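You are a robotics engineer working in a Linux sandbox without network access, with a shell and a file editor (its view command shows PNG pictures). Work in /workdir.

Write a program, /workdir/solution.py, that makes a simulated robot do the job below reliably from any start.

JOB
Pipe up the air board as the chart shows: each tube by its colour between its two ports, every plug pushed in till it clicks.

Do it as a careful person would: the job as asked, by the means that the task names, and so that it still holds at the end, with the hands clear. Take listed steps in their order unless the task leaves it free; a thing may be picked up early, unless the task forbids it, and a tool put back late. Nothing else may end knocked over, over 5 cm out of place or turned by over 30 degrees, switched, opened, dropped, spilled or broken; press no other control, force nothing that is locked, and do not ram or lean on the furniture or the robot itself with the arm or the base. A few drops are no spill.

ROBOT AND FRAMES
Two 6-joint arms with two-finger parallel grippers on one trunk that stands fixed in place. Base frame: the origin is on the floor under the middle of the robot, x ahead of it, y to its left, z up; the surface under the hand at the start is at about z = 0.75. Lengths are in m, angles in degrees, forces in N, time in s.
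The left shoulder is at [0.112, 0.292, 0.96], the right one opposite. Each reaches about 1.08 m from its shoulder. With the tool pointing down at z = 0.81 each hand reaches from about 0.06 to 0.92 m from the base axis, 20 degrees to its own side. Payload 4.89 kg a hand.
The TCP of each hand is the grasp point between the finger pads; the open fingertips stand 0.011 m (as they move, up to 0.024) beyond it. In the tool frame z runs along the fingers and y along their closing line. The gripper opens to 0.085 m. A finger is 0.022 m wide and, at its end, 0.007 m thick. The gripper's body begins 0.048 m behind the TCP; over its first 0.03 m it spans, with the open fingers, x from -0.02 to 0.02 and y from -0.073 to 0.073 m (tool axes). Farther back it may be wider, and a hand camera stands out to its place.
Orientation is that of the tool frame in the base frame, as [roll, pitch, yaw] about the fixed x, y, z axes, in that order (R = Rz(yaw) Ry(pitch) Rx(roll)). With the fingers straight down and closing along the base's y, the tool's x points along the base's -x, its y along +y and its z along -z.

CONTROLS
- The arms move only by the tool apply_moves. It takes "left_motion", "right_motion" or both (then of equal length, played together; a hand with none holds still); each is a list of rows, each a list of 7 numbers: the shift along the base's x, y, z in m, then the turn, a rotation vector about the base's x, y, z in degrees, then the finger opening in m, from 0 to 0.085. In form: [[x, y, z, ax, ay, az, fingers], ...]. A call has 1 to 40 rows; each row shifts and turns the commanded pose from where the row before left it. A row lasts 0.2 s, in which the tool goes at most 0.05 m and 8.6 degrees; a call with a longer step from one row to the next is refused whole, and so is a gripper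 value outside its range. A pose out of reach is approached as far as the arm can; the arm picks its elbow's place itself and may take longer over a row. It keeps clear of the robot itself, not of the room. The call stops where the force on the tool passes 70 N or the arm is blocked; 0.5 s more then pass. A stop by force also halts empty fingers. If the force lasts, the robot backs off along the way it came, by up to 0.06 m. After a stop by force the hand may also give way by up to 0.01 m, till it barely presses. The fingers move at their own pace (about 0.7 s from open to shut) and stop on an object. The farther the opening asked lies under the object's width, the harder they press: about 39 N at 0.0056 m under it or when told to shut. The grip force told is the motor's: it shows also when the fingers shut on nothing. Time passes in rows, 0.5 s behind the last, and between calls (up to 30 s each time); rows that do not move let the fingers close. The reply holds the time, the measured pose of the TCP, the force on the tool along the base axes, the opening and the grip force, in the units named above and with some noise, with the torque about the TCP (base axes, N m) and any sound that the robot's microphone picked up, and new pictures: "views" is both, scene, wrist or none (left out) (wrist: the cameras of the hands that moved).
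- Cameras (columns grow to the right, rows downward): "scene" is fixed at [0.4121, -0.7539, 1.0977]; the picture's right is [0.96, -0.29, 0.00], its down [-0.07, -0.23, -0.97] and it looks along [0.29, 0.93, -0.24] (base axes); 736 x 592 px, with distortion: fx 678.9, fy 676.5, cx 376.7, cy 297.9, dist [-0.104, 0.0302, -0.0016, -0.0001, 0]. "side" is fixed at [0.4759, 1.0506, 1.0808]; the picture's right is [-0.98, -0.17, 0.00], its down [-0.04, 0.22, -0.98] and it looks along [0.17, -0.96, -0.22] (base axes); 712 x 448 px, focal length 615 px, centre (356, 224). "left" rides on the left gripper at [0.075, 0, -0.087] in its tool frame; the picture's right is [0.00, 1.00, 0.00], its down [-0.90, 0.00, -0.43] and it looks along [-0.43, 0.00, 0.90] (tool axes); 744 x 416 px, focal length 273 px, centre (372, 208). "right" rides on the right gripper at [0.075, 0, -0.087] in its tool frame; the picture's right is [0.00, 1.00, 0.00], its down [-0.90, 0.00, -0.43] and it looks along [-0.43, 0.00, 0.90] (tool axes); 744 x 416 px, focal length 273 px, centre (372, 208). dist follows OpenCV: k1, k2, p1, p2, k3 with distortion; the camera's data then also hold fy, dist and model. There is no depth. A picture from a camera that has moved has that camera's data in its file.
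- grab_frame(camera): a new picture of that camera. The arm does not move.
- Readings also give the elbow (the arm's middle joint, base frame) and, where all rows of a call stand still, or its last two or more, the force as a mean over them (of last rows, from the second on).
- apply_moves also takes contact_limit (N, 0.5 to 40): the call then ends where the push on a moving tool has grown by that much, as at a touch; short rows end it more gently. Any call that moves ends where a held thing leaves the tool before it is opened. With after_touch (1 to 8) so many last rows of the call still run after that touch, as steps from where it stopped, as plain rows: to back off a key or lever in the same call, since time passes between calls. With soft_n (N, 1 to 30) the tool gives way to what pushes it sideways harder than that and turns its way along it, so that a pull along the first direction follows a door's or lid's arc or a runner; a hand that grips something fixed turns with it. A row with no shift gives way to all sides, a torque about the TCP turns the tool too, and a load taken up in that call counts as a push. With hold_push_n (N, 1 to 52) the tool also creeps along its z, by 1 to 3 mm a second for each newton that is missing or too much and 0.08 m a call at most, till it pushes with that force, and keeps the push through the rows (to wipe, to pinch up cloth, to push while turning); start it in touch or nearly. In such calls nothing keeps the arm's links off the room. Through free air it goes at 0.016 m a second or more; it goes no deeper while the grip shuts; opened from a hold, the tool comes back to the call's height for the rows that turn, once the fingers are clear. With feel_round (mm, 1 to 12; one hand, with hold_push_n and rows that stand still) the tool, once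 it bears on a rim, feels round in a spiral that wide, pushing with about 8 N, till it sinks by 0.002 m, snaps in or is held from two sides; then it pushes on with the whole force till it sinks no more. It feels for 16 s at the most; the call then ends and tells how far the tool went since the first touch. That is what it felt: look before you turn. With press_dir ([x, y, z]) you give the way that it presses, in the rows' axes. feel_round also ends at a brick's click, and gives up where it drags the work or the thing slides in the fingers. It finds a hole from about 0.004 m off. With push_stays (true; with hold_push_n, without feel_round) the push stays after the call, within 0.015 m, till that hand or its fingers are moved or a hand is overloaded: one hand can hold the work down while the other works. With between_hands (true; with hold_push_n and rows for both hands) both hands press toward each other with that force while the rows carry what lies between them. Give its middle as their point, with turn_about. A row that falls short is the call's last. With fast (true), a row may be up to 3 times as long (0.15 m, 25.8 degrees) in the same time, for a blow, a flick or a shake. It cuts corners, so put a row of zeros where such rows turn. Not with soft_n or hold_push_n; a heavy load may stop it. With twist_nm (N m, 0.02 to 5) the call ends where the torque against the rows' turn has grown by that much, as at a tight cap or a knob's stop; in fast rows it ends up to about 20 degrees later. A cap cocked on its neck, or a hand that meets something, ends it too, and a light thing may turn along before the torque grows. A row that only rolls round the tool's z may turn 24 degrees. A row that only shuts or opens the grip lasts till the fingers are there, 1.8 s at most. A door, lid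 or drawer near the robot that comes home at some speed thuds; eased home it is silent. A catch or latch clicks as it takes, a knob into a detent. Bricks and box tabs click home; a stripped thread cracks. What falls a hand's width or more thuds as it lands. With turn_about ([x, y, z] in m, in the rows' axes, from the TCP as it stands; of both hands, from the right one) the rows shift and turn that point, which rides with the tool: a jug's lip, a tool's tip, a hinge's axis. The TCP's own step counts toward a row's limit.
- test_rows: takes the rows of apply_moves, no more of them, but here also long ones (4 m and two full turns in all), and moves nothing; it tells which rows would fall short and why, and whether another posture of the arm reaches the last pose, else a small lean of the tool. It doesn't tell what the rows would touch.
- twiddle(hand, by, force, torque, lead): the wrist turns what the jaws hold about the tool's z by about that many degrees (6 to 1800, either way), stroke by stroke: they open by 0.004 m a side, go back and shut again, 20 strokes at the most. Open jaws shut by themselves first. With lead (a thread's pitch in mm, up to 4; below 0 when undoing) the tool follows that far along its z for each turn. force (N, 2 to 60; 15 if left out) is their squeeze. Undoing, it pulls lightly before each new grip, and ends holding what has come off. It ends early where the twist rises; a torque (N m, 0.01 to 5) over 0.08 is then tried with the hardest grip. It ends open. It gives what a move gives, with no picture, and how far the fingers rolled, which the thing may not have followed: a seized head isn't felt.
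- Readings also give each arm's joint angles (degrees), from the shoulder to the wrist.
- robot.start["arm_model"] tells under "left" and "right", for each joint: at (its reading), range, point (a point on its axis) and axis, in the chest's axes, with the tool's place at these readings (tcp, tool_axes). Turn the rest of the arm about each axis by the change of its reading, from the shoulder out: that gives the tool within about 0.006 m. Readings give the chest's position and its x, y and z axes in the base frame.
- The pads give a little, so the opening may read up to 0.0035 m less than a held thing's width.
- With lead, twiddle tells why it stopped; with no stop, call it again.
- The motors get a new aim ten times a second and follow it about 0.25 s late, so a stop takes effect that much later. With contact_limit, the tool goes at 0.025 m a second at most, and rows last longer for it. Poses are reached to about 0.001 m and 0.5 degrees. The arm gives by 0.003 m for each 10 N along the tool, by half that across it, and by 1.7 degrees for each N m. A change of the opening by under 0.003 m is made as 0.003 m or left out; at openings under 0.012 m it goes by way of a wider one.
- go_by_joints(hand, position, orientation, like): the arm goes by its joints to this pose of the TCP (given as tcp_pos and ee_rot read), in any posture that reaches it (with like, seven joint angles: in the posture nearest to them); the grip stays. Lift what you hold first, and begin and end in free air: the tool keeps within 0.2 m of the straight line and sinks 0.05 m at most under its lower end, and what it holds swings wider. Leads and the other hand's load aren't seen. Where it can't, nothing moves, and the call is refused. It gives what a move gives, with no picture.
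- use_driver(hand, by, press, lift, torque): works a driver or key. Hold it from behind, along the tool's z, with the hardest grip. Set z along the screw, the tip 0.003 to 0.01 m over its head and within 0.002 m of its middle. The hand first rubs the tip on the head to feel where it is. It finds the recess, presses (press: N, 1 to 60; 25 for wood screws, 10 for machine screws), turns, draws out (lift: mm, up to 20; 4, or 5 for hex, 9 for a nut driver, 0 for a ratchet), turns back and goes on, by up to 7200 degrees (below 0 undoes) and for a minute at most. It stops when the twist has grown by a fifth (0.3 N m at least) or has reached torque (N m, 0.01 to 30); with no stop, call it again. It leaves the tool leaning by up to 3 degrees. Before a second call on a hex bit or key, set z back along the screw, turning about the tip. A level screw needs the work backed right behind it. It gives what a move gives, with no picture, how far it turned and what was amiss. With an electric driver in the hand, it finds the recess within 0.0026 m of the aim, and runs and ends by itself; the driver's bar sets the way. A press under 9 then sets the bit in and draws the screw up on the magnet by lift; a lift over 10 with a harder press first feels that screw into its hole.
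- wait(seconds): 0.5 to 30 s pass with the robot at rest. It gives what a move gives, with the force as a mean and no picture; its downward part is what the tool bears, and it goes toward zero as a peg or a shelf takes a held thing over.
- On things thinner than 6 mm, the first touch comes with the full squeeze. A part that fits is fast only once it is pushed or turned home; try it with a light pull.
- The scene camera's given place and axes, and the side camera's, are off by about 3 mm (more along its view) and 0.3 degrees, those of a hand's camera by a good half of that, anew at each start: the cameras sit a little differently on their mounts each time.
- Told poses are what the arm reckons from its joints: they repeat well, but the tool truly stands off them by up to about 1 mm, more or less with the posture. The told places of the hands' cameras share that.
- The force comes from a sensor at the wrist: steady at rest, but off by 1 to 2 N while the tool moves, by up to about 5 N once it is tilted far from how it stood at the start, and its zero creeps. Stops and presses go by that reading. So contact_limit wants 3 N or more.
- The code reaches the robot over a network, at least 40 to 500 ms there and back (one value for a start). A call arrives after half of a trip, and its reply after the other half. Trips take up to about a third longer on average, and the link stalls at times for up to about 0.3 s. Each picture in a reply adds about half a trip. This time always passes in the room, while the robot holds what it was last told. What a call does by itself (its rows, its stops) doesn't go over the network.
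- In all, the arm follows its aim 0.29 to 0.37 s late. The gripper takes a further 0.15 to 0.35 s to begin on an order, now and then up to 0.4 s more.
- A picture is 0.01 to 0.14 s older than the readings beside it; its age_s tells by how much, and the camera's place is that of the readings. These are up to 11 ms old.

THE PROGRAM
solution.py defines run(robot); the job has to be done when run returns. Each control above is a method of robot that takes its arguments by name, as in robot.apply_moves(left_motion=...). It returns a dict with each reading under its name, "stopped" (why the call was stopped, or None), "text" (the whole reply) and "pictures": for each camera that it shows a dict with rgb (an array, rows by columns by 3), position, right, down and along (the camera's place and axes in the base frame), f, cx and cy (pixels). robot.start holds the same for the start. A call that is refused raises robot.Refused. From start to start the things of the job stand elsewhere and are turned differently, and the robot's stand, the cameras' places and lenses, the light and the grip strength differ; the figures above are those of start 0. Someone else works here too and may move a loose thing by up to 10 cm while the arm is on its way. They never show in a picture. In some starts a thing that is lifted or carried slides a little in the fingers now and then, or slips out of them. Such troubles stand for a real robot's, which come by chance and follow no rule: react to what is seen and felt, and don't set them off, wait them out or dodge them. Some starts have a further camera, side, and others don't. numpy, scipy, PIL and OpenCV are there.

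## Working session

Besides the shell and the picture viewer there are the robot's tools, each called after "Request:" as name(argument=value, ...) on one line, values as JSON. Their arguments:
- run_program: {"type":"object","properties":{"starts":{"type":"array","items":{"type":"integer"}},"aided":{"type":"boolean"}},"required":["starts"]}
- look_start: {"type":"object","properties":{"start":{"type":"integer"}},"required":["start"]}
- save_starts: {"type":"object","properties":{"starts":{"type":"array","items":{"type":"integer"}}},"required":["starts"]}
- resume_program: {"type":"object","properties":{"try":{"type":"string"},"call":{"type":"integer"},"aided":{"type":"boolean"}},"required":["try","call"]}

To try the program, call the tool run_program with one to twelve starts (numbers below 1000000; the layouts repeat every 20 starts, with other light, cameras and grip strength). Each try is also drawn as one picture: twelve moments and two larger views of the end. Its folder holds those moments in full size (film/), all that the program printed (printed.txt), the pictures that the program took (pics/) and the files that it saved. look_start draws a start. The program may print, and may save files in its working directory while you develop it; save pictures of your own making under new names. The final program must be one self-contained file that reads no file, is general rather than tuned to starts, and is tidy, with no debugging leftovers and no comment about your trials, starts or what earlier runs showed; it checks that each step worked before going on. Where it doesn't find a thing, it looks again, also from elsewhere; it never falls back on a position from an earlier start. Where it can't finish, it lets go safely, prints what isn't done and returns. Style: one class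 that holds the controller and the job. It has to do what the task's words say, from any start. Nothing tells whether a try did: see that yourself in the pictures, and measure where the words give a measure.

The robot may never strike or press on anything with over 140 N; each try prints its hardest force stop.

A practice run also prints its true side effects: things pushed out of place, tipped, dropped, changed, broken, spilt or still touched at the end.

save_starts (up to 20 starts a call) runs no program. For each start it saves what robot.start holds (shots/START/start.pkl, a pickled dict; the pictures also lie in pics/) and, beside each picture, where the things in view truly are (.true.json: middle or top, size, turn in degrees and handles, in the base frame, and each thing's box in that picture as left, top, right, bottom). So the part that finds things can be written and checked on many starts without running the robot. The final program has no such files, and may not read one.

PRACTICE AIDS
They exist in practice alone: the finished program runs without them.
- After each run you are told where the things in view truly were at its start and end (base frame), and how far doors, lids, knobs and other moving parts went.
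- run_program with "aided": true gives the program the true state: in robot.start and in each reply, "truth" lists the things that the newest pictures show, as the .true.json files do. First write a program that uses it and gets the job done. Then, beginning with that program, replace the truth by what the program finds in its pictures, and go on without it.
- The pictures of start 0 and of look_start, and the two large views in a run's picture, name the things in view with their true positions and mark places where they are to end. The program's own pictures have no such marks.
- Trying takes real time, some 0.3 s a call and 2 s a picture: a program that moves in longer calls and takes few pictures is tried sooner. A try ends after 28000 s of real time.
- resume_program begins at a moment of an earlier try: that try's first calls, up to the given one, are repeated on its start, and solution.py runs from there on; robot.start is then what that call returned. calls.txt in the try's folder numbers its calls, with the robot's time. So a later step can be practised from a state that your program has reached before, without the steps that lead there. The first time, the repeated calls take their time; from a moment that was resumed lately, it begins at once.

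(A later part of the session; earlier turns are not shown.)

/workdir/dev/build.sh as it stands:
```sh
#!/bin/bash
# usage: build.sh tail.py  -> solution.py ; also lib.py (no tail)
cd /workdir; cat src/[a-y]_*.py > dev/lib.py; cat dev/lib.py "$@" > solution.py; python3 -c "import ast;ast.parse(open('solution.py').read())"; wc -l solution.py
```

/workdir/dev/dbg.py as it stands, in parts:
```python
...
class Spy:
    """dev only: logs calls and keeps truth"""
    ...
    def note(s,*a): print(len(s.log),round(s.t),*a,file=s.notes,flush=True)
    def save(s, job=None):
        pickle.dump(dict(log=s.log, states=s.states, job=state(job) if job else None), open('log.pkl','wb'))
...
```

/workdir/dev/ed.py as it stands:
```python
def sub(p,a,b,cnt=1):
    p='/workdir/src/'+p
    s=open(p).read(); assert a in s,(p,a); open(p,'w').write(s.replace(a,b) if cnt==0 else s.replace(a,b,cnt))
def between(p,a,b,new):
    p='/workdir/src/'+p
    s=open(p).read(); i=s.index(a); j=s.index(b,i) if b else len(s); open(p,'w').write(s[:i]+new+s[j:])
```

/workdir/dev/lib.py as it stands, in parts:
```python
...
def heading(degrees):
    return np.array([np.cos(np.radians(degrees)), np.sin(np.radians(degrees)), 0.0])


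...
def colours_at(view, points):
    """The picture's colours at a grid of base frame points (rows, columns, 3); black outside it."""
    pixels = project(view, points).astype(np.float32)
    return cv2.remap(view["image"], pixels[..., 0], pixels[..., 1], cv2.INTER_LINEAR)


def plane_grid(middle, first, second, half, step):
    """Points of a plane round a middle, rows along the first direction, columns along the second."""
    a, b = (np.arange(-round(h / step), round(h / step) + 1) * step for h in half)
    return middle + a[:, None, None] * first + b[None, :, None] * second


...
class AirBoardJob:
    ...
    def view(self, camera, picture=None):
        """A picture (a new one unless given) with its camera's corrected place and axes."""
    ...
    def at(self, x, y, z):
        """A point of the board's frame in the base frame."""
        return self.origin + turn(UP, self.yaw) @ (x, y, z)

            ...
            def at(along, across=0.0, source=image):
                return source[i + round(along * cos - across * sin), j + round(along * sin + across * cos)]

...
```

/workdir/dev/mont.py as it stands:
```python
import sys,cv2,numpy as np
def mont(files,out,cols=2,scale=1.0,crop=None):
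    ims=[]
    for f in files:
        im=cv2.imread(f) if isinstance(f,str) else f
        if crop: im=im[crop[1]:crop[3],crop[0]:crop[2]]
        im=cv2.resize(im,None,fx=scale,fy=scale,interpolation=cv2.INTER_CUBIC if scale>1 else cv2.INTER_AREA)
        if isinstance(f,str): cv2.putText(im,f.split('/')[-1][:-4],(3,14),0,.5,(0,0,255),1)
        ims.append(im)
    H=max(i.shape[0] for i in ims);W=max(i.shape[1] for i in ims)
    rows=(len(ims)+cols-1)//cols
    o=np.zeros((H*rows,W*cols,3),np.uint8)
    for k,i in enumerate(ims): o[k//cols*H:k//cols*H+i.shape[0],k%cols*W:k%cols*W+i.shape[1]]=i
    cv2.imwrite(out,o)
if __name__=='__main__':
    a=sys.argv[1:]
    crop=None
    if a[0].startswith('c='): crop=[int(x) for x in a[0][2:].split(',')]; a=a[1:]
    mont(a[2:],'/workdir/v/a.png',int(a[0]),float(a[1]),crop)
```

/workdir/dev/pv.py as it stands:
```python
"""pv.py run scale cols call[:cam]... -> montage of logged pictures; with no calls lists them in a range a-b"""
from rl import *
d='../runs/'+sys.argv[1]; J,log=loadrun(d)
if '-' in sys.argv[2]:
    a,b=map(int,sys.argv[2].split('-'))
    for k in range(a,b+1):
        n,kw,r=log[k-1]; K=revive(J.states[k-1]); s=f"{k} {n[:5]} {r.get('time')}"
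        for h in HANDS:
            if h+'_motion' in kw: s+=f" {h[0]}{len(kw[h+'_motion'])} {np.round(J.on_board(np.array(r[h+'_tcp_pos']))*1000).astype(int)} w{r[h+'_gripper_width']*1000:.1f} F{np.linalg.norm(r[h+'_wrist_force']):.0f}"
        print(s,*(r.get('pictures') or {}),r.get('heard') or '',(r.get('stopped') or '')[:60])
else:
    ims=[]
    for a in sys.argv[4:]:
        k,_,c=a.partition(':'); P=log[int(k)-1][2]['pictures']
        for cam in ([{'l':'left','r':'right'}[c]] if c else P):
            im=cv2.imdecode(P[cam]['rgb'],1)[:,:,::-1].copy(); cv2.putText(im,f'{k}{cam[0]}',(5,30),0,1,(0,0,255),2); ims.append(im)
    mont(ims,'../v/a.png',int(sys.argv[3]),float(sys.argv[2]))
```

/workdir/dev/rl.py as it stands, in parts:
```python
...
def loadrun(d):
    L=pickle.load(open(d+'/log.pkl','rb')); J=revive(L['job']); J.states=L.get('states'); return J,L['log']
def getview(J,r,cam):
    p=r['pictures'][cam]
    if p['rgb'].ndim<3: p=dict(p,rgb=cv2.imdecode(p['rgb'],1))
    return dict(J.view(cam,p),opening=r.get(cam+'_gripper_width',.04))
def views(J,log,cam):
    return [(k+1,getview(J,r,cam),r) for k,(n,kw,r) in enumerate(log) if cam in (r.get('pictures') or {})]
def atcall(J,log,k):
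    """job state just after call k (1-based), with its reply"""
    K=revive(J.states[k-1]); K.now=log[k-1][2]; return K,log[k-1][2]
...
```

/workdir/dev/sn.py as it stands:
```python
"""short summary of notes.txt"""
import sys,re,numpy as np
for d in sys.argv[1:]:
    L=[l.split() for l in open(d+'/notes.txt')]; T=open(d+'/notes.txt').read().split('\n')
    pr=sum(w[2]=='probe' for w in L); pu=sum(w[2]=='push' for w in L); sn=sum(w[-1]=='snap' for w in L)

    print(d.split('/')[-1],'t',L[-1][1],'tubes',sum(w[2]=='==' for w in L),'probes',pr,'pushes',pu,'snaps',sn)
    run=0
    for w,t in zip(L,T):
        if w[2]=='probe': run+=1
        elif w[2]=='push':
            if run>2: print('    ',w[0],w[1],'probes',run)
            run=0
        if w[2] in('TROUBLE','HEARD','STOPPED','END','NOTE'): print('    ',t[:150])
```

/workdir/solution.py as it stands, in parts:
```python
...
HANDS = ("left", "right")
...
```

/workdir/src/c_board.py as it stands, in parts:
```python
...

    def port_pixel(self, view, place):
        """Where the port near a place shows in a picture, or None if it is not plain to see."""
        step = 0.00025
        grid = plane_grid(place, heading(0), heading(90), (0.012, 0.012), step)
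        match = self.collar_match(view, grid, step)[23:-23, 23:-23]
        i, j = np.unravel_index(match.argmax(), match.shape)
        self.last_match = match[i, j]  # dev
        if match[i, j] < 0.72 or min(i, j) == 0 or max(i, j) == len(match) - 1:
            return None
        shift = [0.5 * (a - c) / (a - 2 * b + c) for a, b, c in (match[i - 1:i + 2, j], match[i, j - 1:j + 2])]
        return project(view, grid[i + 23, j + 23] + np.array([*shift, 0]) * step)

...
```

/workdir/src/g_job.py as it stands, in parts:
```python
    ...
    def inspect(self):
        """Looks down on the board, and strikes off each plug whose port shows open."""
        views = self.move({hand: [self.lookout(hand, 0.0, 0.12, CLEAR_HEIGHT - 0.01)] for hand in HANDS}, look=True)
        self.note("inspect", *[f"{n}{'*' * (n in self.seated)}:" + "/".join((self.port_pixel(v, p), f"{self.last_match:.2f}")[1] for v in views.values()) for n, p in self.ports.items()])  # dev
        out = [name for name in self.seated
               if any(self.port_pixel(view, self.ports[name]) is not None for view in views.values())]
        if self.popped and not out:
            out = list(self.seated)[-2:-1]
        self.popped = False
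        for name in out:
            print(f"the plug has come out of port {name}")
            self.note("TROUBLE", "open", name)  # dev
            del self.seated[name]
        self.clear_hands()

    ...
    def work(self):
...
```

View /workdir/v/a.png

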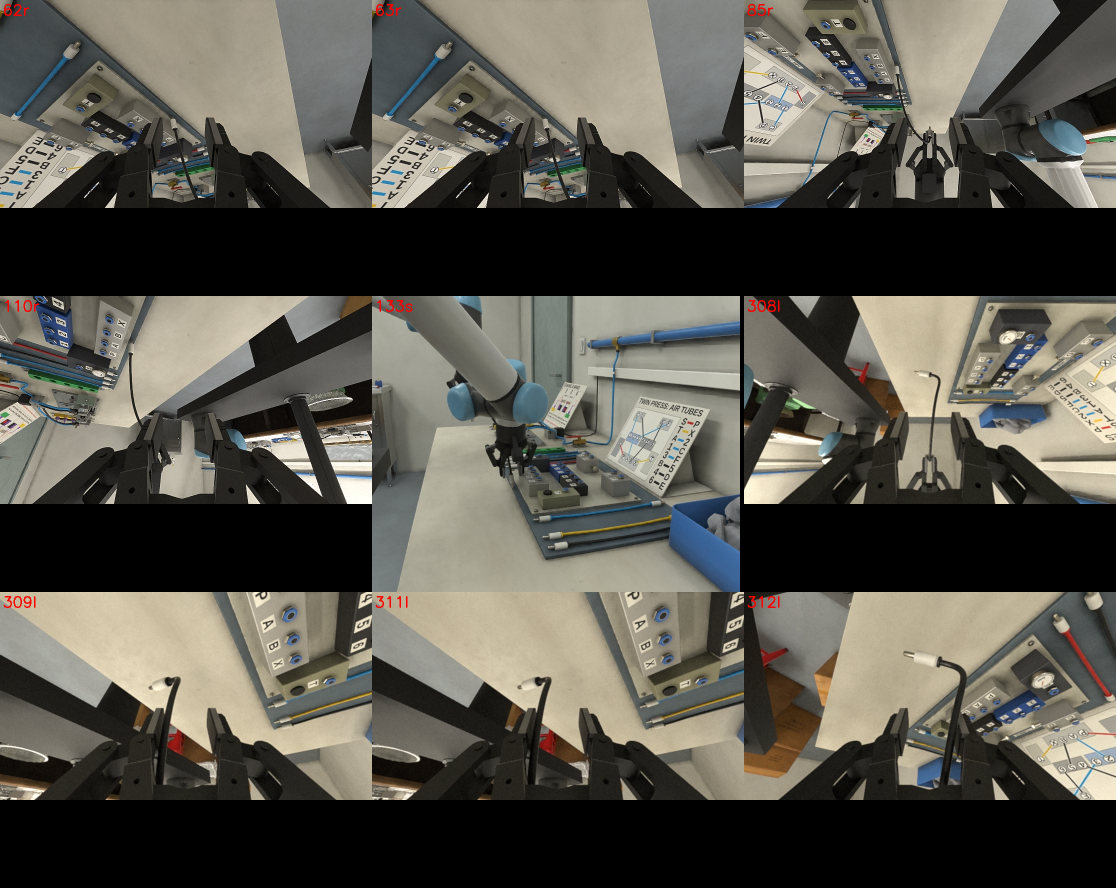

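```bash
cd /workdir/dev && python3 - <<'E'
from ed import *
p='c_board.py'
sub(p,'def port_pixel(self, view, place):','def port_pixel(self, view, place, floor=0.72):')
sub(p,'if match[i, j] < 0.72 or','if match[i, j] < floor or')
p='g_job.py'
sub(p,'''        out = [name for name in self.seated
               if any(self.port_pixel(view, self.ports[name]) is not None for view in views.values())]
''','''        floor = 0.8 if self.popped else 0.88
        out = [name for name in self.seated
               if any(self.port_pixel(view, self.ports[name], floor) is not None for view in views.values())]
''')
E
cat > e7.py <<'E'
def run(robot):
    spy=Spy(robot); J=AirBoardJob(spy); spy.job=J; J.note=spy.note
    try: J.work()
    finally:
        spy.note('END'); J.view('scene'); spy.save(J)
E
python3 pv.py 012_start4 112-118 | cut -c1-130;  python3 pv.py 012_start4 176-201 | cut -c1-130 | grep -v grab; grep pick ../runs/012_start4/notes.txt; cd ..; dev/build.sh dev/dbg.py dev/e7.py
```

```text
112 apply 233.1 r7 [-273 -120  161] w40.5 F0 right  
113 apply 235.3 r4 [-273  -95   92] w40.5 F0  
114 apply 236.9 r1 [-273  -95   92] w12.1 F0  
115 apply 239.3 l7 [-269   85  107] w11.7 F2 r7 [-270  -92  220] w12.1 F0  
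116 apply 240.9 l1 [-269   85  106] w40.5 F2  
117 apply 242.1 l2 [-269  135  155] w40.5 F2  
118 apply 244.8 l20 [-259  120  159] w40.5 F2 left  
176 apply 366.0 r4 [-112 -261  239] w23.5 F1  
177 apply 368.2 l7 [-271  121  170] w24.0 F1 r7 [-271 -121  169] w23.5 F1 right left  
178 apply 370.5 l5 [-362  273  117] w24.0 F1 r5 [-111 -261  239] w23.5 F1  
179 apply 372.1 l3 [-362  273  117] w24.0 F1 left  
180 apply 374.2 l5 [-376  176  104] w24.0 F1 left  
181 apply 376.1 l4 [-372  227   67] w24.0 F1 left  
182 apply 378.9 l8 [-371  226   30] w24.0 F1  
183 apply 381.1 l7 [-372  227   21] w24.0 F0  
184 wait 383.7  
186 apply 386.3 l8 [-373  228  250] w24.0 F1  
187 wait 388.9  
189 apply 391.1 l6 [-110  260  241] w24.0 F0  
190 apply 392.1 r1 [-111 -261  240] w23.5 F1  
191 apply 394.1 l6 [  0 119 230] w24.0 F1 r6 [  -1 -121  229] w23.5 F1 right left  
192 apply 396.1 l4 [-110  259  241] w24.0 F1  
193 apply 397.7 r4 [-111 -261  239] w23.5 F1  
194 apply 399.9 l7 [-270  120  171] w24.0 F1 r7 [-271 -121  169] w23.5 F1 right left  
195 apply 402.7 l7 [-110  260  171] w24.0 F1 r7 [-111 -262  170] w23.5 F1 right left  
196 apply 404.6 l2 [-88 236 117] w24.0 F1 r2 [-111 -261  239] w23.5 F1  
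197 apply 406.0 l3 [-88 236 117] w24.0 F0 left  
198 apply 408.1 l5 [-101  137  118] w24.0 F1 left  
199 apply 410.0 l4 [-94 187  77] w24.0 F1 left  
200 apply 412.9 l8 [-93 190  41] w24.0 F1  
201 apply 414.9 l7 [-93 189  30] w24.0 F1  stopped in row 7 (left hand): the force on the tool changed 
13 31 pick right [-140.17 -242.98    5.43] 17.2 True
31 64 pick right [-140.1  -323.1     5.23] 17.8 True
80 166 pick left [-140.32  242.58    6.36] 16.1 True
102 210 pick left [-205.45   99.99   -2.69] 16.8 True
162 340 pick left [-140.36  202.54    6.63] 18.1 True
183 381 pick left [-370.65  226.03   -2.81] 24.3 False
201 415 pick left [-94.3  187.01   6.69] 23.6 True
219 452 pick left [-370.74  225.97   -2.32] 16.8 False
1044 solution.py
```

Request:
run_program(starts=[24,25,26,27,28,29,30,32])

```text
start 24: the program ran to its end; ended at 808 s after 403 calls; force stops 0; side effects: none; picture: runs/013_start24/film.png
truly, at the start (base frame, m): red air tube middle [0.625, 0.213, 0.763]; red tube plug middle [0.479, 0.213, 0.765], turned -90.0 degrees; red tube plug middle [0.771, 0.213, 0.765], turned -90.0 degrees; yellow air tube middle [0.625, -0.273, 0.763]; yellow tube plug middle [0.479, -0.273, 0.765], turned -90.0 degrees; yellow tube plug middle [0.771, -0.273, 0.765], turned -90.0 degrees; blue air tube middle [0.625, -0.193, 0.763]; blue tube plug middle [0.479, -0.193, 0.765], turned -90.0 degrees; blue tube plug middle [0.771, -0.193, 0.765], turned -90.0 degrees; blue air tube middle [0.625, 0.293, 0.763]; blue tube plug middle [0.479, 0.293, 0.765], turned -90.0 degrees; blue tube plug middle [0.771, 0.293, 0.765], turned -90.0 degrees; blue air tube middle [0.625, 0.333, 0.763]; blue tube plug middle [0.479, 0.333, 0.765], turned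 -90.0 degrees; blue tube plug middle [0.771, 0.333, 0.765], turned -90.0 degrees; black air tube middle [0.625, -0.233, 0.763]
truly, at the end (base frame, m): red air tube middle [0.533, 0.1, 0.897]; red tube plug middle [0.555, 0.145, 0.825], turned -154.0 degrees; red tube plug middle [0.51, 0.061, 0.815], turned 112.0 degrees; yellow air tube middle [0.535, -0.083, 0.889]; yellow tube plug middle [0.555, -0.125, 0.81], turned 25.0 degrees; yellow tube plug middle [0.51, -0.041, 0.815], turned 112.0 degrees; blue air tube middle [0.656, -0.043, 0.883]; blue tube plug middle [0.71, -0.109, 0.825], turned 21.0 degrees; blue tube plug middle [0.61, 0.031, 0.809], turned 114.0 degrees; blue air tube middle [0.658, 0.111, 0.892]; blue tube plug middle [0.71, 0.13, 0.825], turned -158.0 degrees; blue tube plug middle [0.61, 0.099, 0.809], turned 112.0 degrees; blue air tube middle [0.563, 0.046, 0.887]; blue tube plug middle [0.51, 0.027, 0.816], turned -66.0 degrees; blue tube plug middle [0.61, 0.065, 0.808], turned 113.0 degrees; black air tube middle [0.666, 0.034, 0.887]
every tube is in

start 25: the program ran to its end; ended at 814 s after 402 calls; force stops 0; side effects: none; picture: runs/013_start25/film.png
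truly, at the start (base frame, m): red air tube middle [0.625, 0.113, 0.763]; red tube plug middle [0.479, 0.113, 0.765], turned -90.0 degrees; red tube plug middle [0.771, 0.113, 0.765], turned -90.0 degrees; yellow air tube middle [0.625, -0.373, 0.763]; yellow tube plug middle [0.479, -0.373, 0.765], turned -90.0 degrees; yellow tube plug middle [0.771, -0.373, 0.765], turned -90.0 degrees; blue air tube middle [0.625, -0.293, 0.763]; blue tube plug middle [0.479, -0.293, 0.765], turned -90.0 degrees; blue tube plug middle [0.771, -0.293, 0.765], turned -90.0 degrees; blue air tube middle [0.625, 0.193, 0.763]; blue tube plug middle [0.479, 0.193, 0.765], turned -90.0 degrees; blue tube plug middle [0.771, 0.193, 0.765], turned -90.0 degrees; blue air tube middle [0.625, 0.233, 0.763]; blue tube plug middle [0.479, 0.233, 0.765], turned -90.0 degrees; blue tube plug middle [0.771, 0.233, 0.765], turned -90.0 degrees; black air tube middle [0.625, -0.333, 0.763]
truly, at the end (base frame, m): red air tube middle [0.533, 0.0, 0.897]; red tube plug middle [0.555, 0.045, 0.826], turned -154.0 degrees; red tube plug middle [0.51, -0.039, 0.815], turned 110.0 degrees; yellow air tube middle [0.535, -0.183, 0.889]; yellow tube plug middle [0.556, -0.225, 0.81], turned 23.0 degrees; yellow tube plug middle [0.51, -0.141, 0.816], turned 111.0 degrees; blue air tube middle [0.563, -0.054, 0.887]; blue tube plug middle [0.61, -0.035, 0.808], turned -68.0 degrees; blue tube plug middle [0.51, -0.073, 0.815], turned 115.0 degrees; blue air tube middle [0.658, 0.012, 0.892]; blue tube plug middle [0.711, 0.03, 0.825], turned -159.0 degrees; blue tube plug middle [0.61, -0.001, 0.809], turned 113.0 degrees; blue air tube middle [0.661, -0.139, 0.883]; blue tube plug middle [0.611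, -0.069, 0.809], turned -70.0 degrees; blue tube plug middle [0.71, -0.209, 0.825], turned -158.0 degrees; black air tube middle [0.667, -0.065, 0.887]
every tube is in

start 26: the program ran to its end; ended at 819 s after 406 calls; force stops 0; side effects: none; picture: runs/013_start26/film.png
truly, at the start (base frame, m): red air tube middle [0.625, 0.163, 0.763]; red tube plug middle [0.479, 0.163, 0.765], turned -90.0 degrees; red tube plug middle [0.77, 0.163, 0.765], turned -90.0 degrees; yellow air tube middle [0.625, -0.323, 0.763]; yellow tube plug middle [0.48, -0.323, 0.765], turned -90.0 degrees; yellow tube plug middle [0.771, -0.323, 0.765], turned -90.0 degrees; blue air tube middle [0.625, -0.243, 0.763]; blue tube plug middle [0.48, -0.243, 0.765], turned -90.0 degrees; blue tube plug middle [0.771, -0.243, 0.765], turned -90.0 degrees; blue air tube middle [0.625, 0.243, 0.763]; blue tube plug middle [0.479, 0.243, 0.765], turned -90.0 degrees; blue tube plug middle [0.77, 0.243, 0.765], turned -90.0 degrees; blue air tube middle [0.625, 0.283, 0.763]; blue tube plug middle [0.479, 0.283, 0.765], turned -90.0 degrees; blue tube plug middle [0.77, 0.283, 0.765], turned -90.0 degrees; black air tube middle [0.625, -0.283, 0.763]
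truly, at the end (base frame, m): red air tube middle [0.532, 0.05, 0.897]; red tube plug middle [0.555, 0.095, 0.825], turned -155.0 degrees; red tube plug middle [0.51, 0.011, 0.816], turned 112.0 degrees; yellow air tube middle [0.535, -0.133, 0.889]; yellow tube plug middle [0.555, -0.175, 0.81], turned 21.0 degrees; yellow tube plug middle [0.51, -0.091, 0.816], turned 112.0 degrees; blue air tube middle [0.66, -0.089, 0.883]; blue tube plug middle [0.71, -0.159, 0.825], turned 19.0 degrees; blue tube plug middle [0.61, -0.019, 0.809], turned 114.0 degrees; blue air tube middle [0.658, 0.062, 0.892]; blue tube plug middle [0.71, 0.08, 0.824], turned -160.0 degrees; blue tube plug middle [0.61, 0.049, 0.809], turned 113.0 degrees; blue air tube middle [0.563, -0.004, 0.887]; blue tube plug middle [0.51, -0.023, 0.816], turned -67.0 degrees; blue tube plug middle [0.61, 0.015, 0.808], turned 114.0 degrees; black air tube middle [0.564, -0.076, 0.887]
every tube is in

start 27: the program ran to its end; ended at 890 s after 407 calls; force stops 0; side effects: none; picture: runs/013_start27/film.png
truly, at the start (base frame, m): red air tube middle [0.725, 0.263, 0.763]; red tube plug middle [0.579, 0.263, 0.765], turned -90.0 degrees; red tube plug middle [0.871, 0.263, 0.765], turned -90.0 degrees; yellow air tube middle [0.725, -0.223, 0.763]; yellow tube plug middle [0.579, -0.223, 0.765], turned -90.0 degrees; yellow tube plug middle [0.871, -0.223, 0.765], turned -90.0 degrees; blue air tube middle [0.725, -0.143, 0.763]; blue tube plug middle [0.579, -0.143, 0.765], turned -90.0 degrees; blue tube plug middle [0.871, -0.143, 0.765], turned -90.0 degrees; blue air tube middle [0.725, 0.343, 0.763]; blue tube plug middle [0.579, 0.343, 0.765], turned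 -90.0 degrees; blue tube plug middle [0.871, 0.343, 0.765], turned -90.0 degrees; blue air tube middle [0.725, 0.383, 0.763]; blue tube plug middle [0.579, 0.383, 0.765], turned -90.0 degrees; blue tube plug middle [0.871, 0.383, 0.765], turned -90.0 degrees; black air tube middle [0.725, -0.183, 0.763]
truly, at the end (base frame, m): red air tube middle [0.633, 0.15, 0.897]; red tube plug middle [0.655, 0.195, 0.826], turned -155.0 degrees; red tube plug middle [0.61, 0.111, 0.815], turned 112.0 degrees; yellow air tube middle [0.634, -0.033, 0.889]; yellow tube plug middle [0.655, -0.075, 0.81], turned 26.0 degrees; yellow tube plug middle [0.61, 0.009, 0.816], turned 110.0 degrees; blue air tube middle [0.758, 0.161, 0.892]; blue tube plug middle [0.71, 0.149, 0.809], turned -68.0 degrees; blue tube plug middle [0.81, 0.18, 0.825], turned 24.0 degrees; blue air tube middle [0.755, 0.008, 0.883]; blue tube plug middle [0.71, 0.081, 0.809], turned -69.0 degrees; blue tube plug middle [0.81, -0.059, 0.825], turned -157.0 degrees; blue air tube middle [0.663, 0.096, 0.887]; blue tube plug middle [0.61, 0.077, 0.815], turned -68.0 degrees; blue tube plug middle [0.71, 0.115, 0.809], turned 114.0 degrees; black air tube middle [0.745, -0.024, 0.888]
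every tube is in

start 28: the program ran to its end; ended at 903 s after 415 calls; force stops 0; side effects: none; picture: runs/013_start28/film.png
truly, at the start (base frame, m): red air tube middle [0.625, 0.213, 0.763]; red tube plug middle [0.479, 0.213, 0.765], turned -90.0 degrees; red tube plug middle [0.771, 0.213, 0.765], turned -90.0 degrees; yellow air tube middle [0.625, -0.273, 0.763]; yellow tube plug middle [0.479, -0.273, 0.765], turned -90.0 degrees; yellow tube plug middle [0.771, -0.273, 0.765], turned -90.0 degrees; blue air tube middle [0.625, -0.193, 0.763]; blue tube plug middle [0.479, -0.193, 0.765], turned -90.0 degrees; blue tube plug middle [0.771, -0.193, 0.765], turned -90.0 degrees; blue air tube middle [0.625, 0.293, 0.763]; blue tube plug middle [0.479, 0.293, 0.765], turned -90.0 degrees; blue tube plug middle [0.771, 0.293, 0.765], turned -90.0 degrees; blue air tube middle [0.625, 0.333, 0.763]; blue tube plug middle [0.479, 0.333, 0.765], turned -90.0 degrees; blue tube plug middle [0.771, 0.333, 0.765], turned -90.0 degrees; black air tube middle [0.625, -0.233, 0.763]
truly, at the end (base frame, m): red air tube middle [0.533, 0.1, 0.897]; red tube plug middle [0.555, 0.145, 0.825], turned -153.0 degrees; red tube plug middle [0.51, 0.061, 0.815], turned 111.0 degrees; yellow air tube middle [0.534, -0.083, 0.889]; yellow tube plug middle [0.555, -0.125, 0.81], turned 23.0 degrees; yellow tube plug middle [0.51, -0.041, 0.816], turned 111.0 degrees; blue air tube middle [0.658, 0.111, 0.892]; blue tube plug middle [0.61, 0.099, 0.809], turned -74.0 degrees; blue tube plug middle [0.71, 0.13, 0.825], turned 25.0 degrees; blue air tube middle [0.656, -0.039, 0.882]; blue tube plug middle [0.61, 0.031, 0.809], turned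 -69.0 degrees; blue tube plug middle [0.71, -0.11, 0.825], turned -157.0 degrees; blue air tube middle [0.563, 0.046, 0.887]; blue tube plug middle [0.51, 0.027, 0.816], turned -69.0 degrees; blue tube plug middle [0.61, 0.065, 0.809], turned 115.0 degrees; black air tube middle [0.664, 0.036, 0.888]
every tube is in

start 29: the program ran to its end; ended at 945 s after 413 calls; force stops 0; side effects: none; picture: runs/013_start29/film.png
truly, at the start (base frame, m): red air tube middle [0.625, 0.263, 0.763]; red tube plug middle [0.479, 0.263, 0.765], turned -90.0 degrees; red tube plug middle [0.77, 0.263, 0.765], turned -90.0 degrees; yellow air tube middle [0.625, -0.223, 0.763]; yellow tube plug middle [0.48, -0.223, 0.765], turned -90.0 degrees; yellow tube plug middle [0.771, -0.223, 0.765], turned -90.0 degrees; blue air tube middle [0.625, -0.143, 0.763]; blue tube plug middle [0.48, -0.143, 0.765], turned -90.0 degrees; blue tube plug middle [0.771, -0.143, 0.765], turned -90.0 degrees; blue air tube middle [0.625, 0.343, 0.763]; blue tube plug middle [0.479, 0.343, 0.765], turned -90.0 degrees; blue tube plug middle [0.77, 0.343, 0.765], turned -90.0 degrees; blue air tube middle [0.625, 0.383, 0.763]; blue tube plug middle [0.479, 0.383, 0.765], turned -90.0 degrees; blue tube plug middle [0.77, 0.383, 0.765], turned -90.0 degrees; black air tube middle [0.625, -0.183, 0.763]
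truly, at the end (base frame, m): red air tube middle [0.533, 0.15, 0.897]; red tube plug middle [0.555, 0.195, 0.825], turned -154.0 degrees; red tube plug middle [0.51, 0.111, 0.816], turned 111.0 degrees; yellow air tube middle [0.535, -0.033, 0.889]; yellow tube plug middle [0.555, -0.075, 0.811], turned 22.0 degrees; yellow tube plug middle [0.51, 0.009, 0.815], turned 110.0 degrees; blue air tube middle [0.656, 0.011, 0.882]; blue tube plug middle [0.71, -0.06, 0.825], turned 20.0 degrees; blue tube plug middle [0.61, 0.081, 0.809], turned 114.0 degrees; blue air tube middle [0.658, 0.162, 0.892]; blue tube plug middle [0.71, 0.18, 0.825], turned -159.0 degrees; blue tube plug middle [0.61, 0.149, 0.809], turned 112.0 degrees; blue air tube middle [0.563, 0.096, 0.887]; blue tube plug middle [0.51, 0.077, 0.816], turned -67.0 degrees; blue tube plug middle [0.61, 0.115, 0.809], turned 115.0 degrees; black air tube middle [0.644, -0.014, 0.878]
every tube is in

start 30: the program ran to its end; ended at 846 s after 404 calls; force stops 0; side effects: none; picture: runs/013_start30/film.png
truly, at the start (base frame, m): red air tube middle [0.675, 0.163, 0.763]; red tube plug middle [0.529, 0.163, 0.765], turned -90.0 degrees; red tube plug middle [0.821, 0.163, 0.765], turned -90.0 degrees; yellow air tube middle [0.675, -0.323, 0.763]; yellow tube plug middle [0.529, -0.323, 0.765], turned -90.0 degrees; yellow tube plug middle [0.821, -0.323, 0.765], turned -90.0 degrees; blue air tube middle [0.675, -0.243, 0.763]; blue tube plug middle [0.529, -0.243, 0.765], turned -90.0 degrees; blue tube plug middle [0.821, -0.243, 0.765], turned -90.0 degrees; blue air tube middle [0.675, 0.243, 0.763]; blue tube plug middle [0.529, 0.243, 0.765], turned -90.0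 degrees; blue tube plug middle [0.821, 0.243, 0.765], turned -90.0 degrees; blue air tube middle [0.675, 0.283, 0.763]; blue tube plug middle [0.529, 0.283, 0.765], turned -90.0 degrees; blue tube plug middle [0.821, 0.283, 0.765], turned -90.0 degrees; black air tube middle [0.675, -0.283, 0.763]
truly, at the end (base frame, m): red air tube middle [0.583, 0.05, 0.897]; red tube plug middle [0.605, 0.095, 0.825], turned -154.0 degrees; red tube plug middle [0.56, 0.011, 0.815], turned 111.0 degrees; yellow air tube middle [0.584, -0.133, 0.889]; yellow tube plug middle [0.605, -0.175, 0.81], turned 24.0 degrees; yellow tube plug middle [0.56, -0.091, 0.816], turned 111.0 degrees; blue air tube middle [0.71, -0.088, 0.883]; blue tube plug middle [0.76, -0.159, 0.825], turned 19.0 degrees; blue tube plug middle [0.66, -0.019, 0.809], turned 115.0 degrees; blue air tube middle [0.708, 0.061, 0.892]; blue tube plug middle [0.76, 0.08, 0.825], turned -160.0 degrees; blue tube plug middle [0.66, 0.049, 0.809], turned 113.0 degrees; blue air tube middle [0.613, -0.004, 0.887]; blue tube plug middle [0.56, -0.023, 0.815], turned -69.0 degrees; blue tube plug middle [0.66, 0.015, 0.809], turned 115.0 degrees; black air tube middle [0.717, -0.015, 0.887]
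every tube is in

start 32: the program ran to its end; ended at 863 s after 402 calls; force stops 0; side effects: none; picture: runs/013_start32/film.png
truly, at the start (base frame, m): red air tube middle [0.625, 0.213, 0.763]; red tube plug middle [0.479, 0.213, 0.765], turned -90.0 degrees; red tube plug middle [0.771, 0.213, 0.765], turned -90.0 degrees; yellow air tube middle [0.625, -0.273, 0.763]; yellow tube plug middle [0.479, -0.273, 0.765], turned -90.0 degrees; yellow tube plug middle [0.771, -0.273, 0.765], turned -90.0 degrees; blue air tube middle [0.625, -0.193, 0.763]; blue tube plug middle [0.479, -0.193, 0.765], turned -90.0 degrees; blue tube plug middle [0.771, -0.193, 0.765], turned -90.0 degrees; blue air tube middle [0.625, 0.293, 0.763]; blue tube plug middle [0.479, 0.293, 0.765], turned -90.0 degrees; blue tube plug middle [0.771, 0.293, 0.765], turned -90.0 degrees; blue air tube middle [0.625, 0.333, 0.763]; blue tube plug middle [0.479, 0.333, 0.765], turned -90.0 degrees; blue tube plug middle [0.771, 0.333, 0.765], turned -90.0 degrees; black air tube middle [0.625, -0.233, 0.763]
truly, at the end (base frame, m): red air tube middle [0.533, 0.1, 0.897]; red tube plug middle [0.556, 0.145, 0.825], turned -153.0 degrees; red tube plug middle [0.511, 0.061, 0.815], turned 110.0 degrees; yellow air tube middle [0.535, -0.083, 0.889]; yellow tube plug middle [0.556, -0.125, 0.811], turned 23.0 degrees; yellow tube plug middle [0.51, -0.041, 0.815], turned 112.0 degrees; blue air tube middle [0.658, 0.111, 0.892]; blue tube plug middle [0.61, 0.099, 0.809], turned -74.0 degrees; blue tube plug middle [0.711, 0.13, 0.825], turned 23.0 degrees; blue air tube middle [0.563, 0.046, 0.887]; blue tube plug middle [0.511, 0.027, 0.815], turned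 -69.0 degrees; blue tube plug middle [0.611, 0.065, 0.808], turned 115.0 degrees; blue air tube middle [0.656, -0.039, 0.882]; blue tube plug middle [0.611, 0.031, 0.809], turned -69.0 degrees; blue tube plug middle [0.71, -0.11, 0.825], turned -159.0 degrees; black air tube middle [0.664, 0.036, 0.888]
every tube is in
```

```bash
cd /workdir && cp solution.py dev/sol_013.py; python3 dev/sn.py runs/013_start* | grep -v END; grep -h inspect runs/013_start*/notes.txt | tr ' ' '\n' | grep '\*' | awk -F'[:/]' '{m=($2>$3)?$2:$3; if(m>0.68) print $1,m}' | tr '\n' ' '; cd dev; python3 - <<'E'
from rl import *
ims=[]
for d in ('013_start29','013_start27'):
    J,log=loadrun('../runs/'+d)
    k=max(k for k,(n,kw,r) in enumerate(log) if 'left' in (r.get('pictures') or {}))
    for c in HANDS: ims.append(cv2.imdecode(log[k][2]['pictures'][c]['rgb'],1)[:260,:,::-1][::-1,::-1][:,(60 if c=='left' else 0)+200*(c=='left')+0:][:,:0+10**4])
    ims[-2]=ims[-2][:,:440]; ims[-1]=ims[-1][:,50:490]
mont(ims,'../v/a.png',2,1.3)
E
```

```text
013_start24 t 808 tubes 8 probes 16 pushes 16 snaps 16
013_start25 t 814 tubes 8 probes 16 pushes 16 snaps 16
013_start26 t 819 tubes 8 probes 16 pushes 17 snaps 16
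013_start27 t 890 tubes 8 probes 16 pushes 16 snaps 16
013_start28 t 902 tubes 8 probes 20 pushes 16 snaps 16
     297 652 probes 5
013_start29 t 944 tubes 8 probes 19 pushes 16 snaps 16
     346 797 probes 4
013_start30 t 846 tubes 8 probes 16 pushes 16 snaps 16
013_start32 t 863 tubes 8 probes 16 pushes 16 snaps 16
T* 0.69 
```

View /workdir/v/a.png

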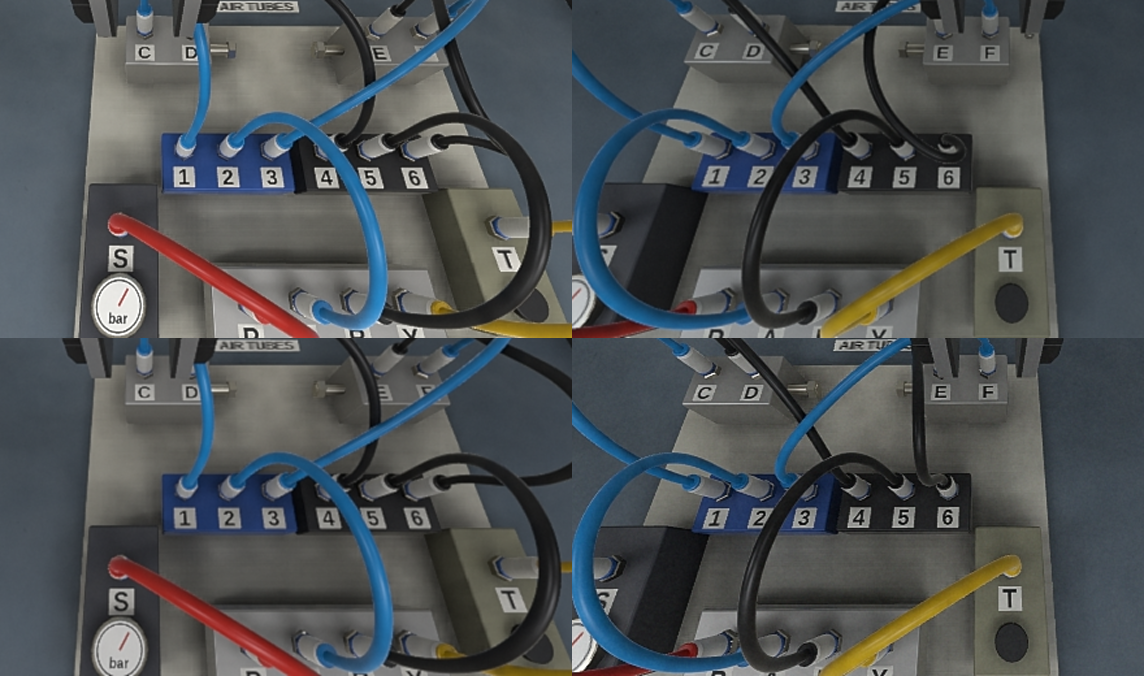

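```bash
cd /workdir/dev; grep -E "==|inspect" ../runs/013_start29/notes.txt | cut -c1-40 | tr '\n' ';'; python3 - <<'E'
from rl import *
ims=[]
J,log=loadrun('../runs/013_start29')
ks=[int(l.split()[0]) for l in open('../runs/013_start29/notes.txt') if 'inspect' in l]
for c in HANDS:
  for k in ks[1:5]+ks[-1:]:
    K,r=atcall(J,log,k); v=getview(K,r,c); g=plane_grid(K.at(.02,-.09,.1),-heading(0),-heading(90),(.09,.07),.0006); ims.append(colours_at(v,g)[:,:,::-1].astype(np.uint8))
mont(ims,'../v/a.png',5)
E
```

```text
6 18 == black ['4', 'D'];55 130 inspect P:0.95/0.93 A:0.94/0.94 B;57 134 == black ['6', 'E'];105 245 inspect P:0.95/0.93 A:0.94/0.94 ;107 249 == blue ['1', 'C'];155 359 inspect P:0.95/0.93 A:0.94/0.94 ;157 363 == blue ['3', 'F'];205 473 inspect P:0.95/0.93 A:0.94/0.94 ;207 477 == blue ['A', '2'];254 585 inspect P:0.94/0.93 A*:0.45/0.45;256 589 == black ['B', '5'];303 698 inspect P:0.95/0.93 A*:0.48/0.41;305 702 == red ['P', 'S'];361 827 inspect P*:0.46/0.51 A*:0.42/0.4;363 831 == yellow ['X', 'T'];410 940 inspect P*:0.45/0.51 A*:0.45/0.4;
```

View /workdir/v/a.png

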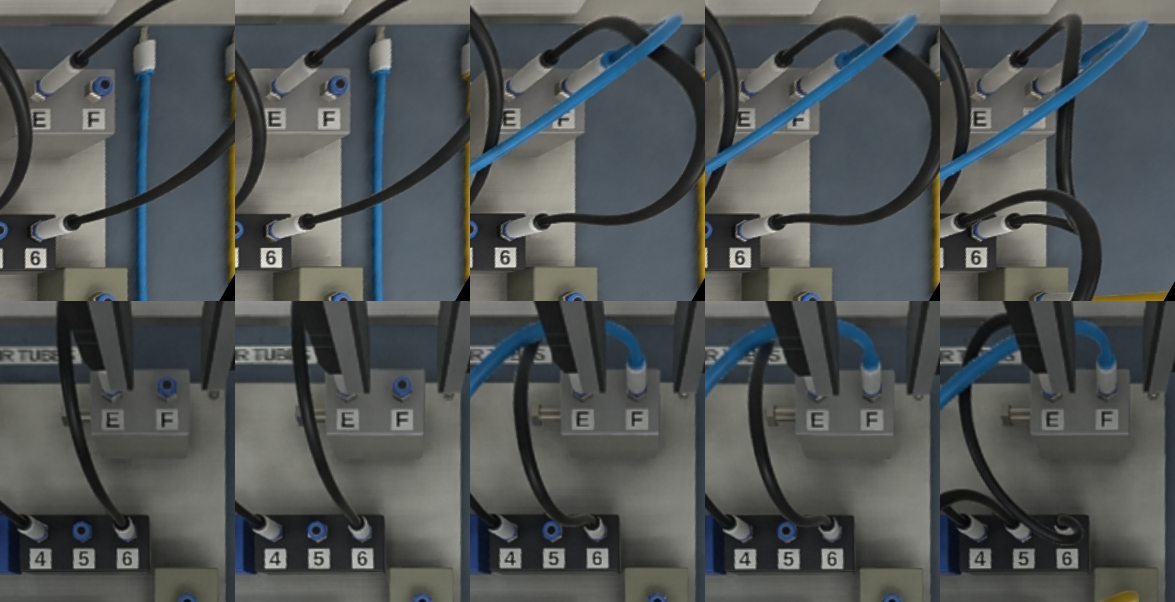

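```bash
cd /workdir; awk '$1>=275 && $1<=300' runs/013_start28/notes.txt | grep -E "probe|push" ; awk '$1>=325 && $1<=350' runs/013_start29/notes.txt | grep -E "probe|push"; grep -B1 -A1 "None" runs/013_start26/notes.txt; python3 - <<'E'
import glob,re,numpy as np
from collections import defaultdict
D=defaultdict(list); F=defaultdict(list)
for f in glob.glob('runs/013_start*/notes.txt'):
    last=None
    for l in open(f):
        w=l.split()
        if w[2]=='probe': last=(w[3],w[4])
        if w[2]=='push' and w[-1]=='snap':
            a=[np.array(x.split(),float) for x in re.findall(r'\[(.*?)\]',l)]
            D[last].append(a[0]); F[last].append(a[1])
for k in sorted(D): print(k,len(D[k]),np.round(np.mean(D[k],0),1),np.round(np.std(D[k],0),1),np.round(np.mean(F[k],0)))
E
```

```text
284 628 probe 5 left [0.2  0.27] [-0.51 -0.88 -0.8 ]
287 633 probe 5 left [-1.8   0.27] [-2.15  0.46 -0.83]
290 638 probe 5 left [2.2  0.26] [ 1.63  0.2  -1.47]
293 644 probe 5 left [-0.8  -1.53] [-1.51 -1.38 -0.9 ]
296 649 probe 5 left [1.2  2.06] [ 0.83  0.72 -7.67]
297 652 push 24 [  0.9    0.7  -15.16] [-6.  3. 20.] snap
336 777 probe S left [0.88 0.51] [ 1.13 -0.07 -1.03]
339 782 probe S left [0.88 2.51] [ 0.75  2.07 -0.25]
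342 788 probe S left [ 0.88 -1.49] [ 0.13 -0.9  -3.04]
345 794 probe S left [-0.24 -0.6 ] [ 0.11 -0.61 -7.69]
346 797 push 24 [  0.4   -0.63 -14.05] [ 0. -0.  0.] snap
85 179 probe E right [0.52 0.35] [ 0.44 -0.74 -7.29]
86 182 push 24 [ 0.8  -0.44 -9.59] [-1.  2.  4.] None
87 185 push 32 [  0.59   0.48 -14.95] [-7.  2. 29.] snap
('1', 'right') 8 [  0.6  -0.  -14.4] [0.4 0.6 0.7] [-4. -4. 20.]
('2', 'right') 8 [  0.3   0.  -14.4] [0.2 0.5 0.9] [-4. -3. 20.]
('3', 'left') 8 [  1.    0.1 -14.8] [0.8 0.6 0.7] [-4.  3. 20.]
('4', 'right') 8 [  0.3  -0.1 -14.2] [0.5 0.6 0.8] [-4. -3. 21.]
('5', 'left') 8 [  0.9   0.  -14.5] [0.8 0.6 0.7] [-5.  4. 21.]
('6', 'left') 8 [  0.7   0.  -14.7] [0.7 0.7 0.7] [-3.  4. 19.]
('A', 'left') 8 [  0.9   0.1 -14.6] [0.9 0.7 0.7] [-3.  3. 22.]
('B', 'right') 8 [  0.4  -0.  -14.2] [0.3 0.6 0.6] [-4. -4. 24.]
('C', 'left') 8 [  0.2  -0.6 -14.6] [0.6 0.6 0.8] [-4.  0. 21.]
('D', 'left') 8 [  0.1  -0.3 -14.4] [0.5 0.5 0.7] [-4. -0. 22.]
('E', 'right') 8 [  0.1   0.1 -14.1] [0.3 0.6 0.8] [-6. -1. 23.]
('F', 'right') 8 [  0.2   0.3 -14.3] [0.4 0.3 0.9] [-3. -0. 20.]
('P', 'right') 8 [  0.6  -0.  -14. ] [0.7 0.6 0.5] [-4. -4. 24.]
('S', 'left') 8 [  0.4  -0.4 -14.8] [0.5 0.6 0.7] [-4.  1. 21.]
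('T', 'right') 8 [  0.3   0.1 -14.3] [0.3 0.6 0.7] [-3.  0. 17.]
('X', 'left') 8 [  0.9  -0.1 -14.5] [0.7 0.7 0.7] [-1.  5. 21.]
```

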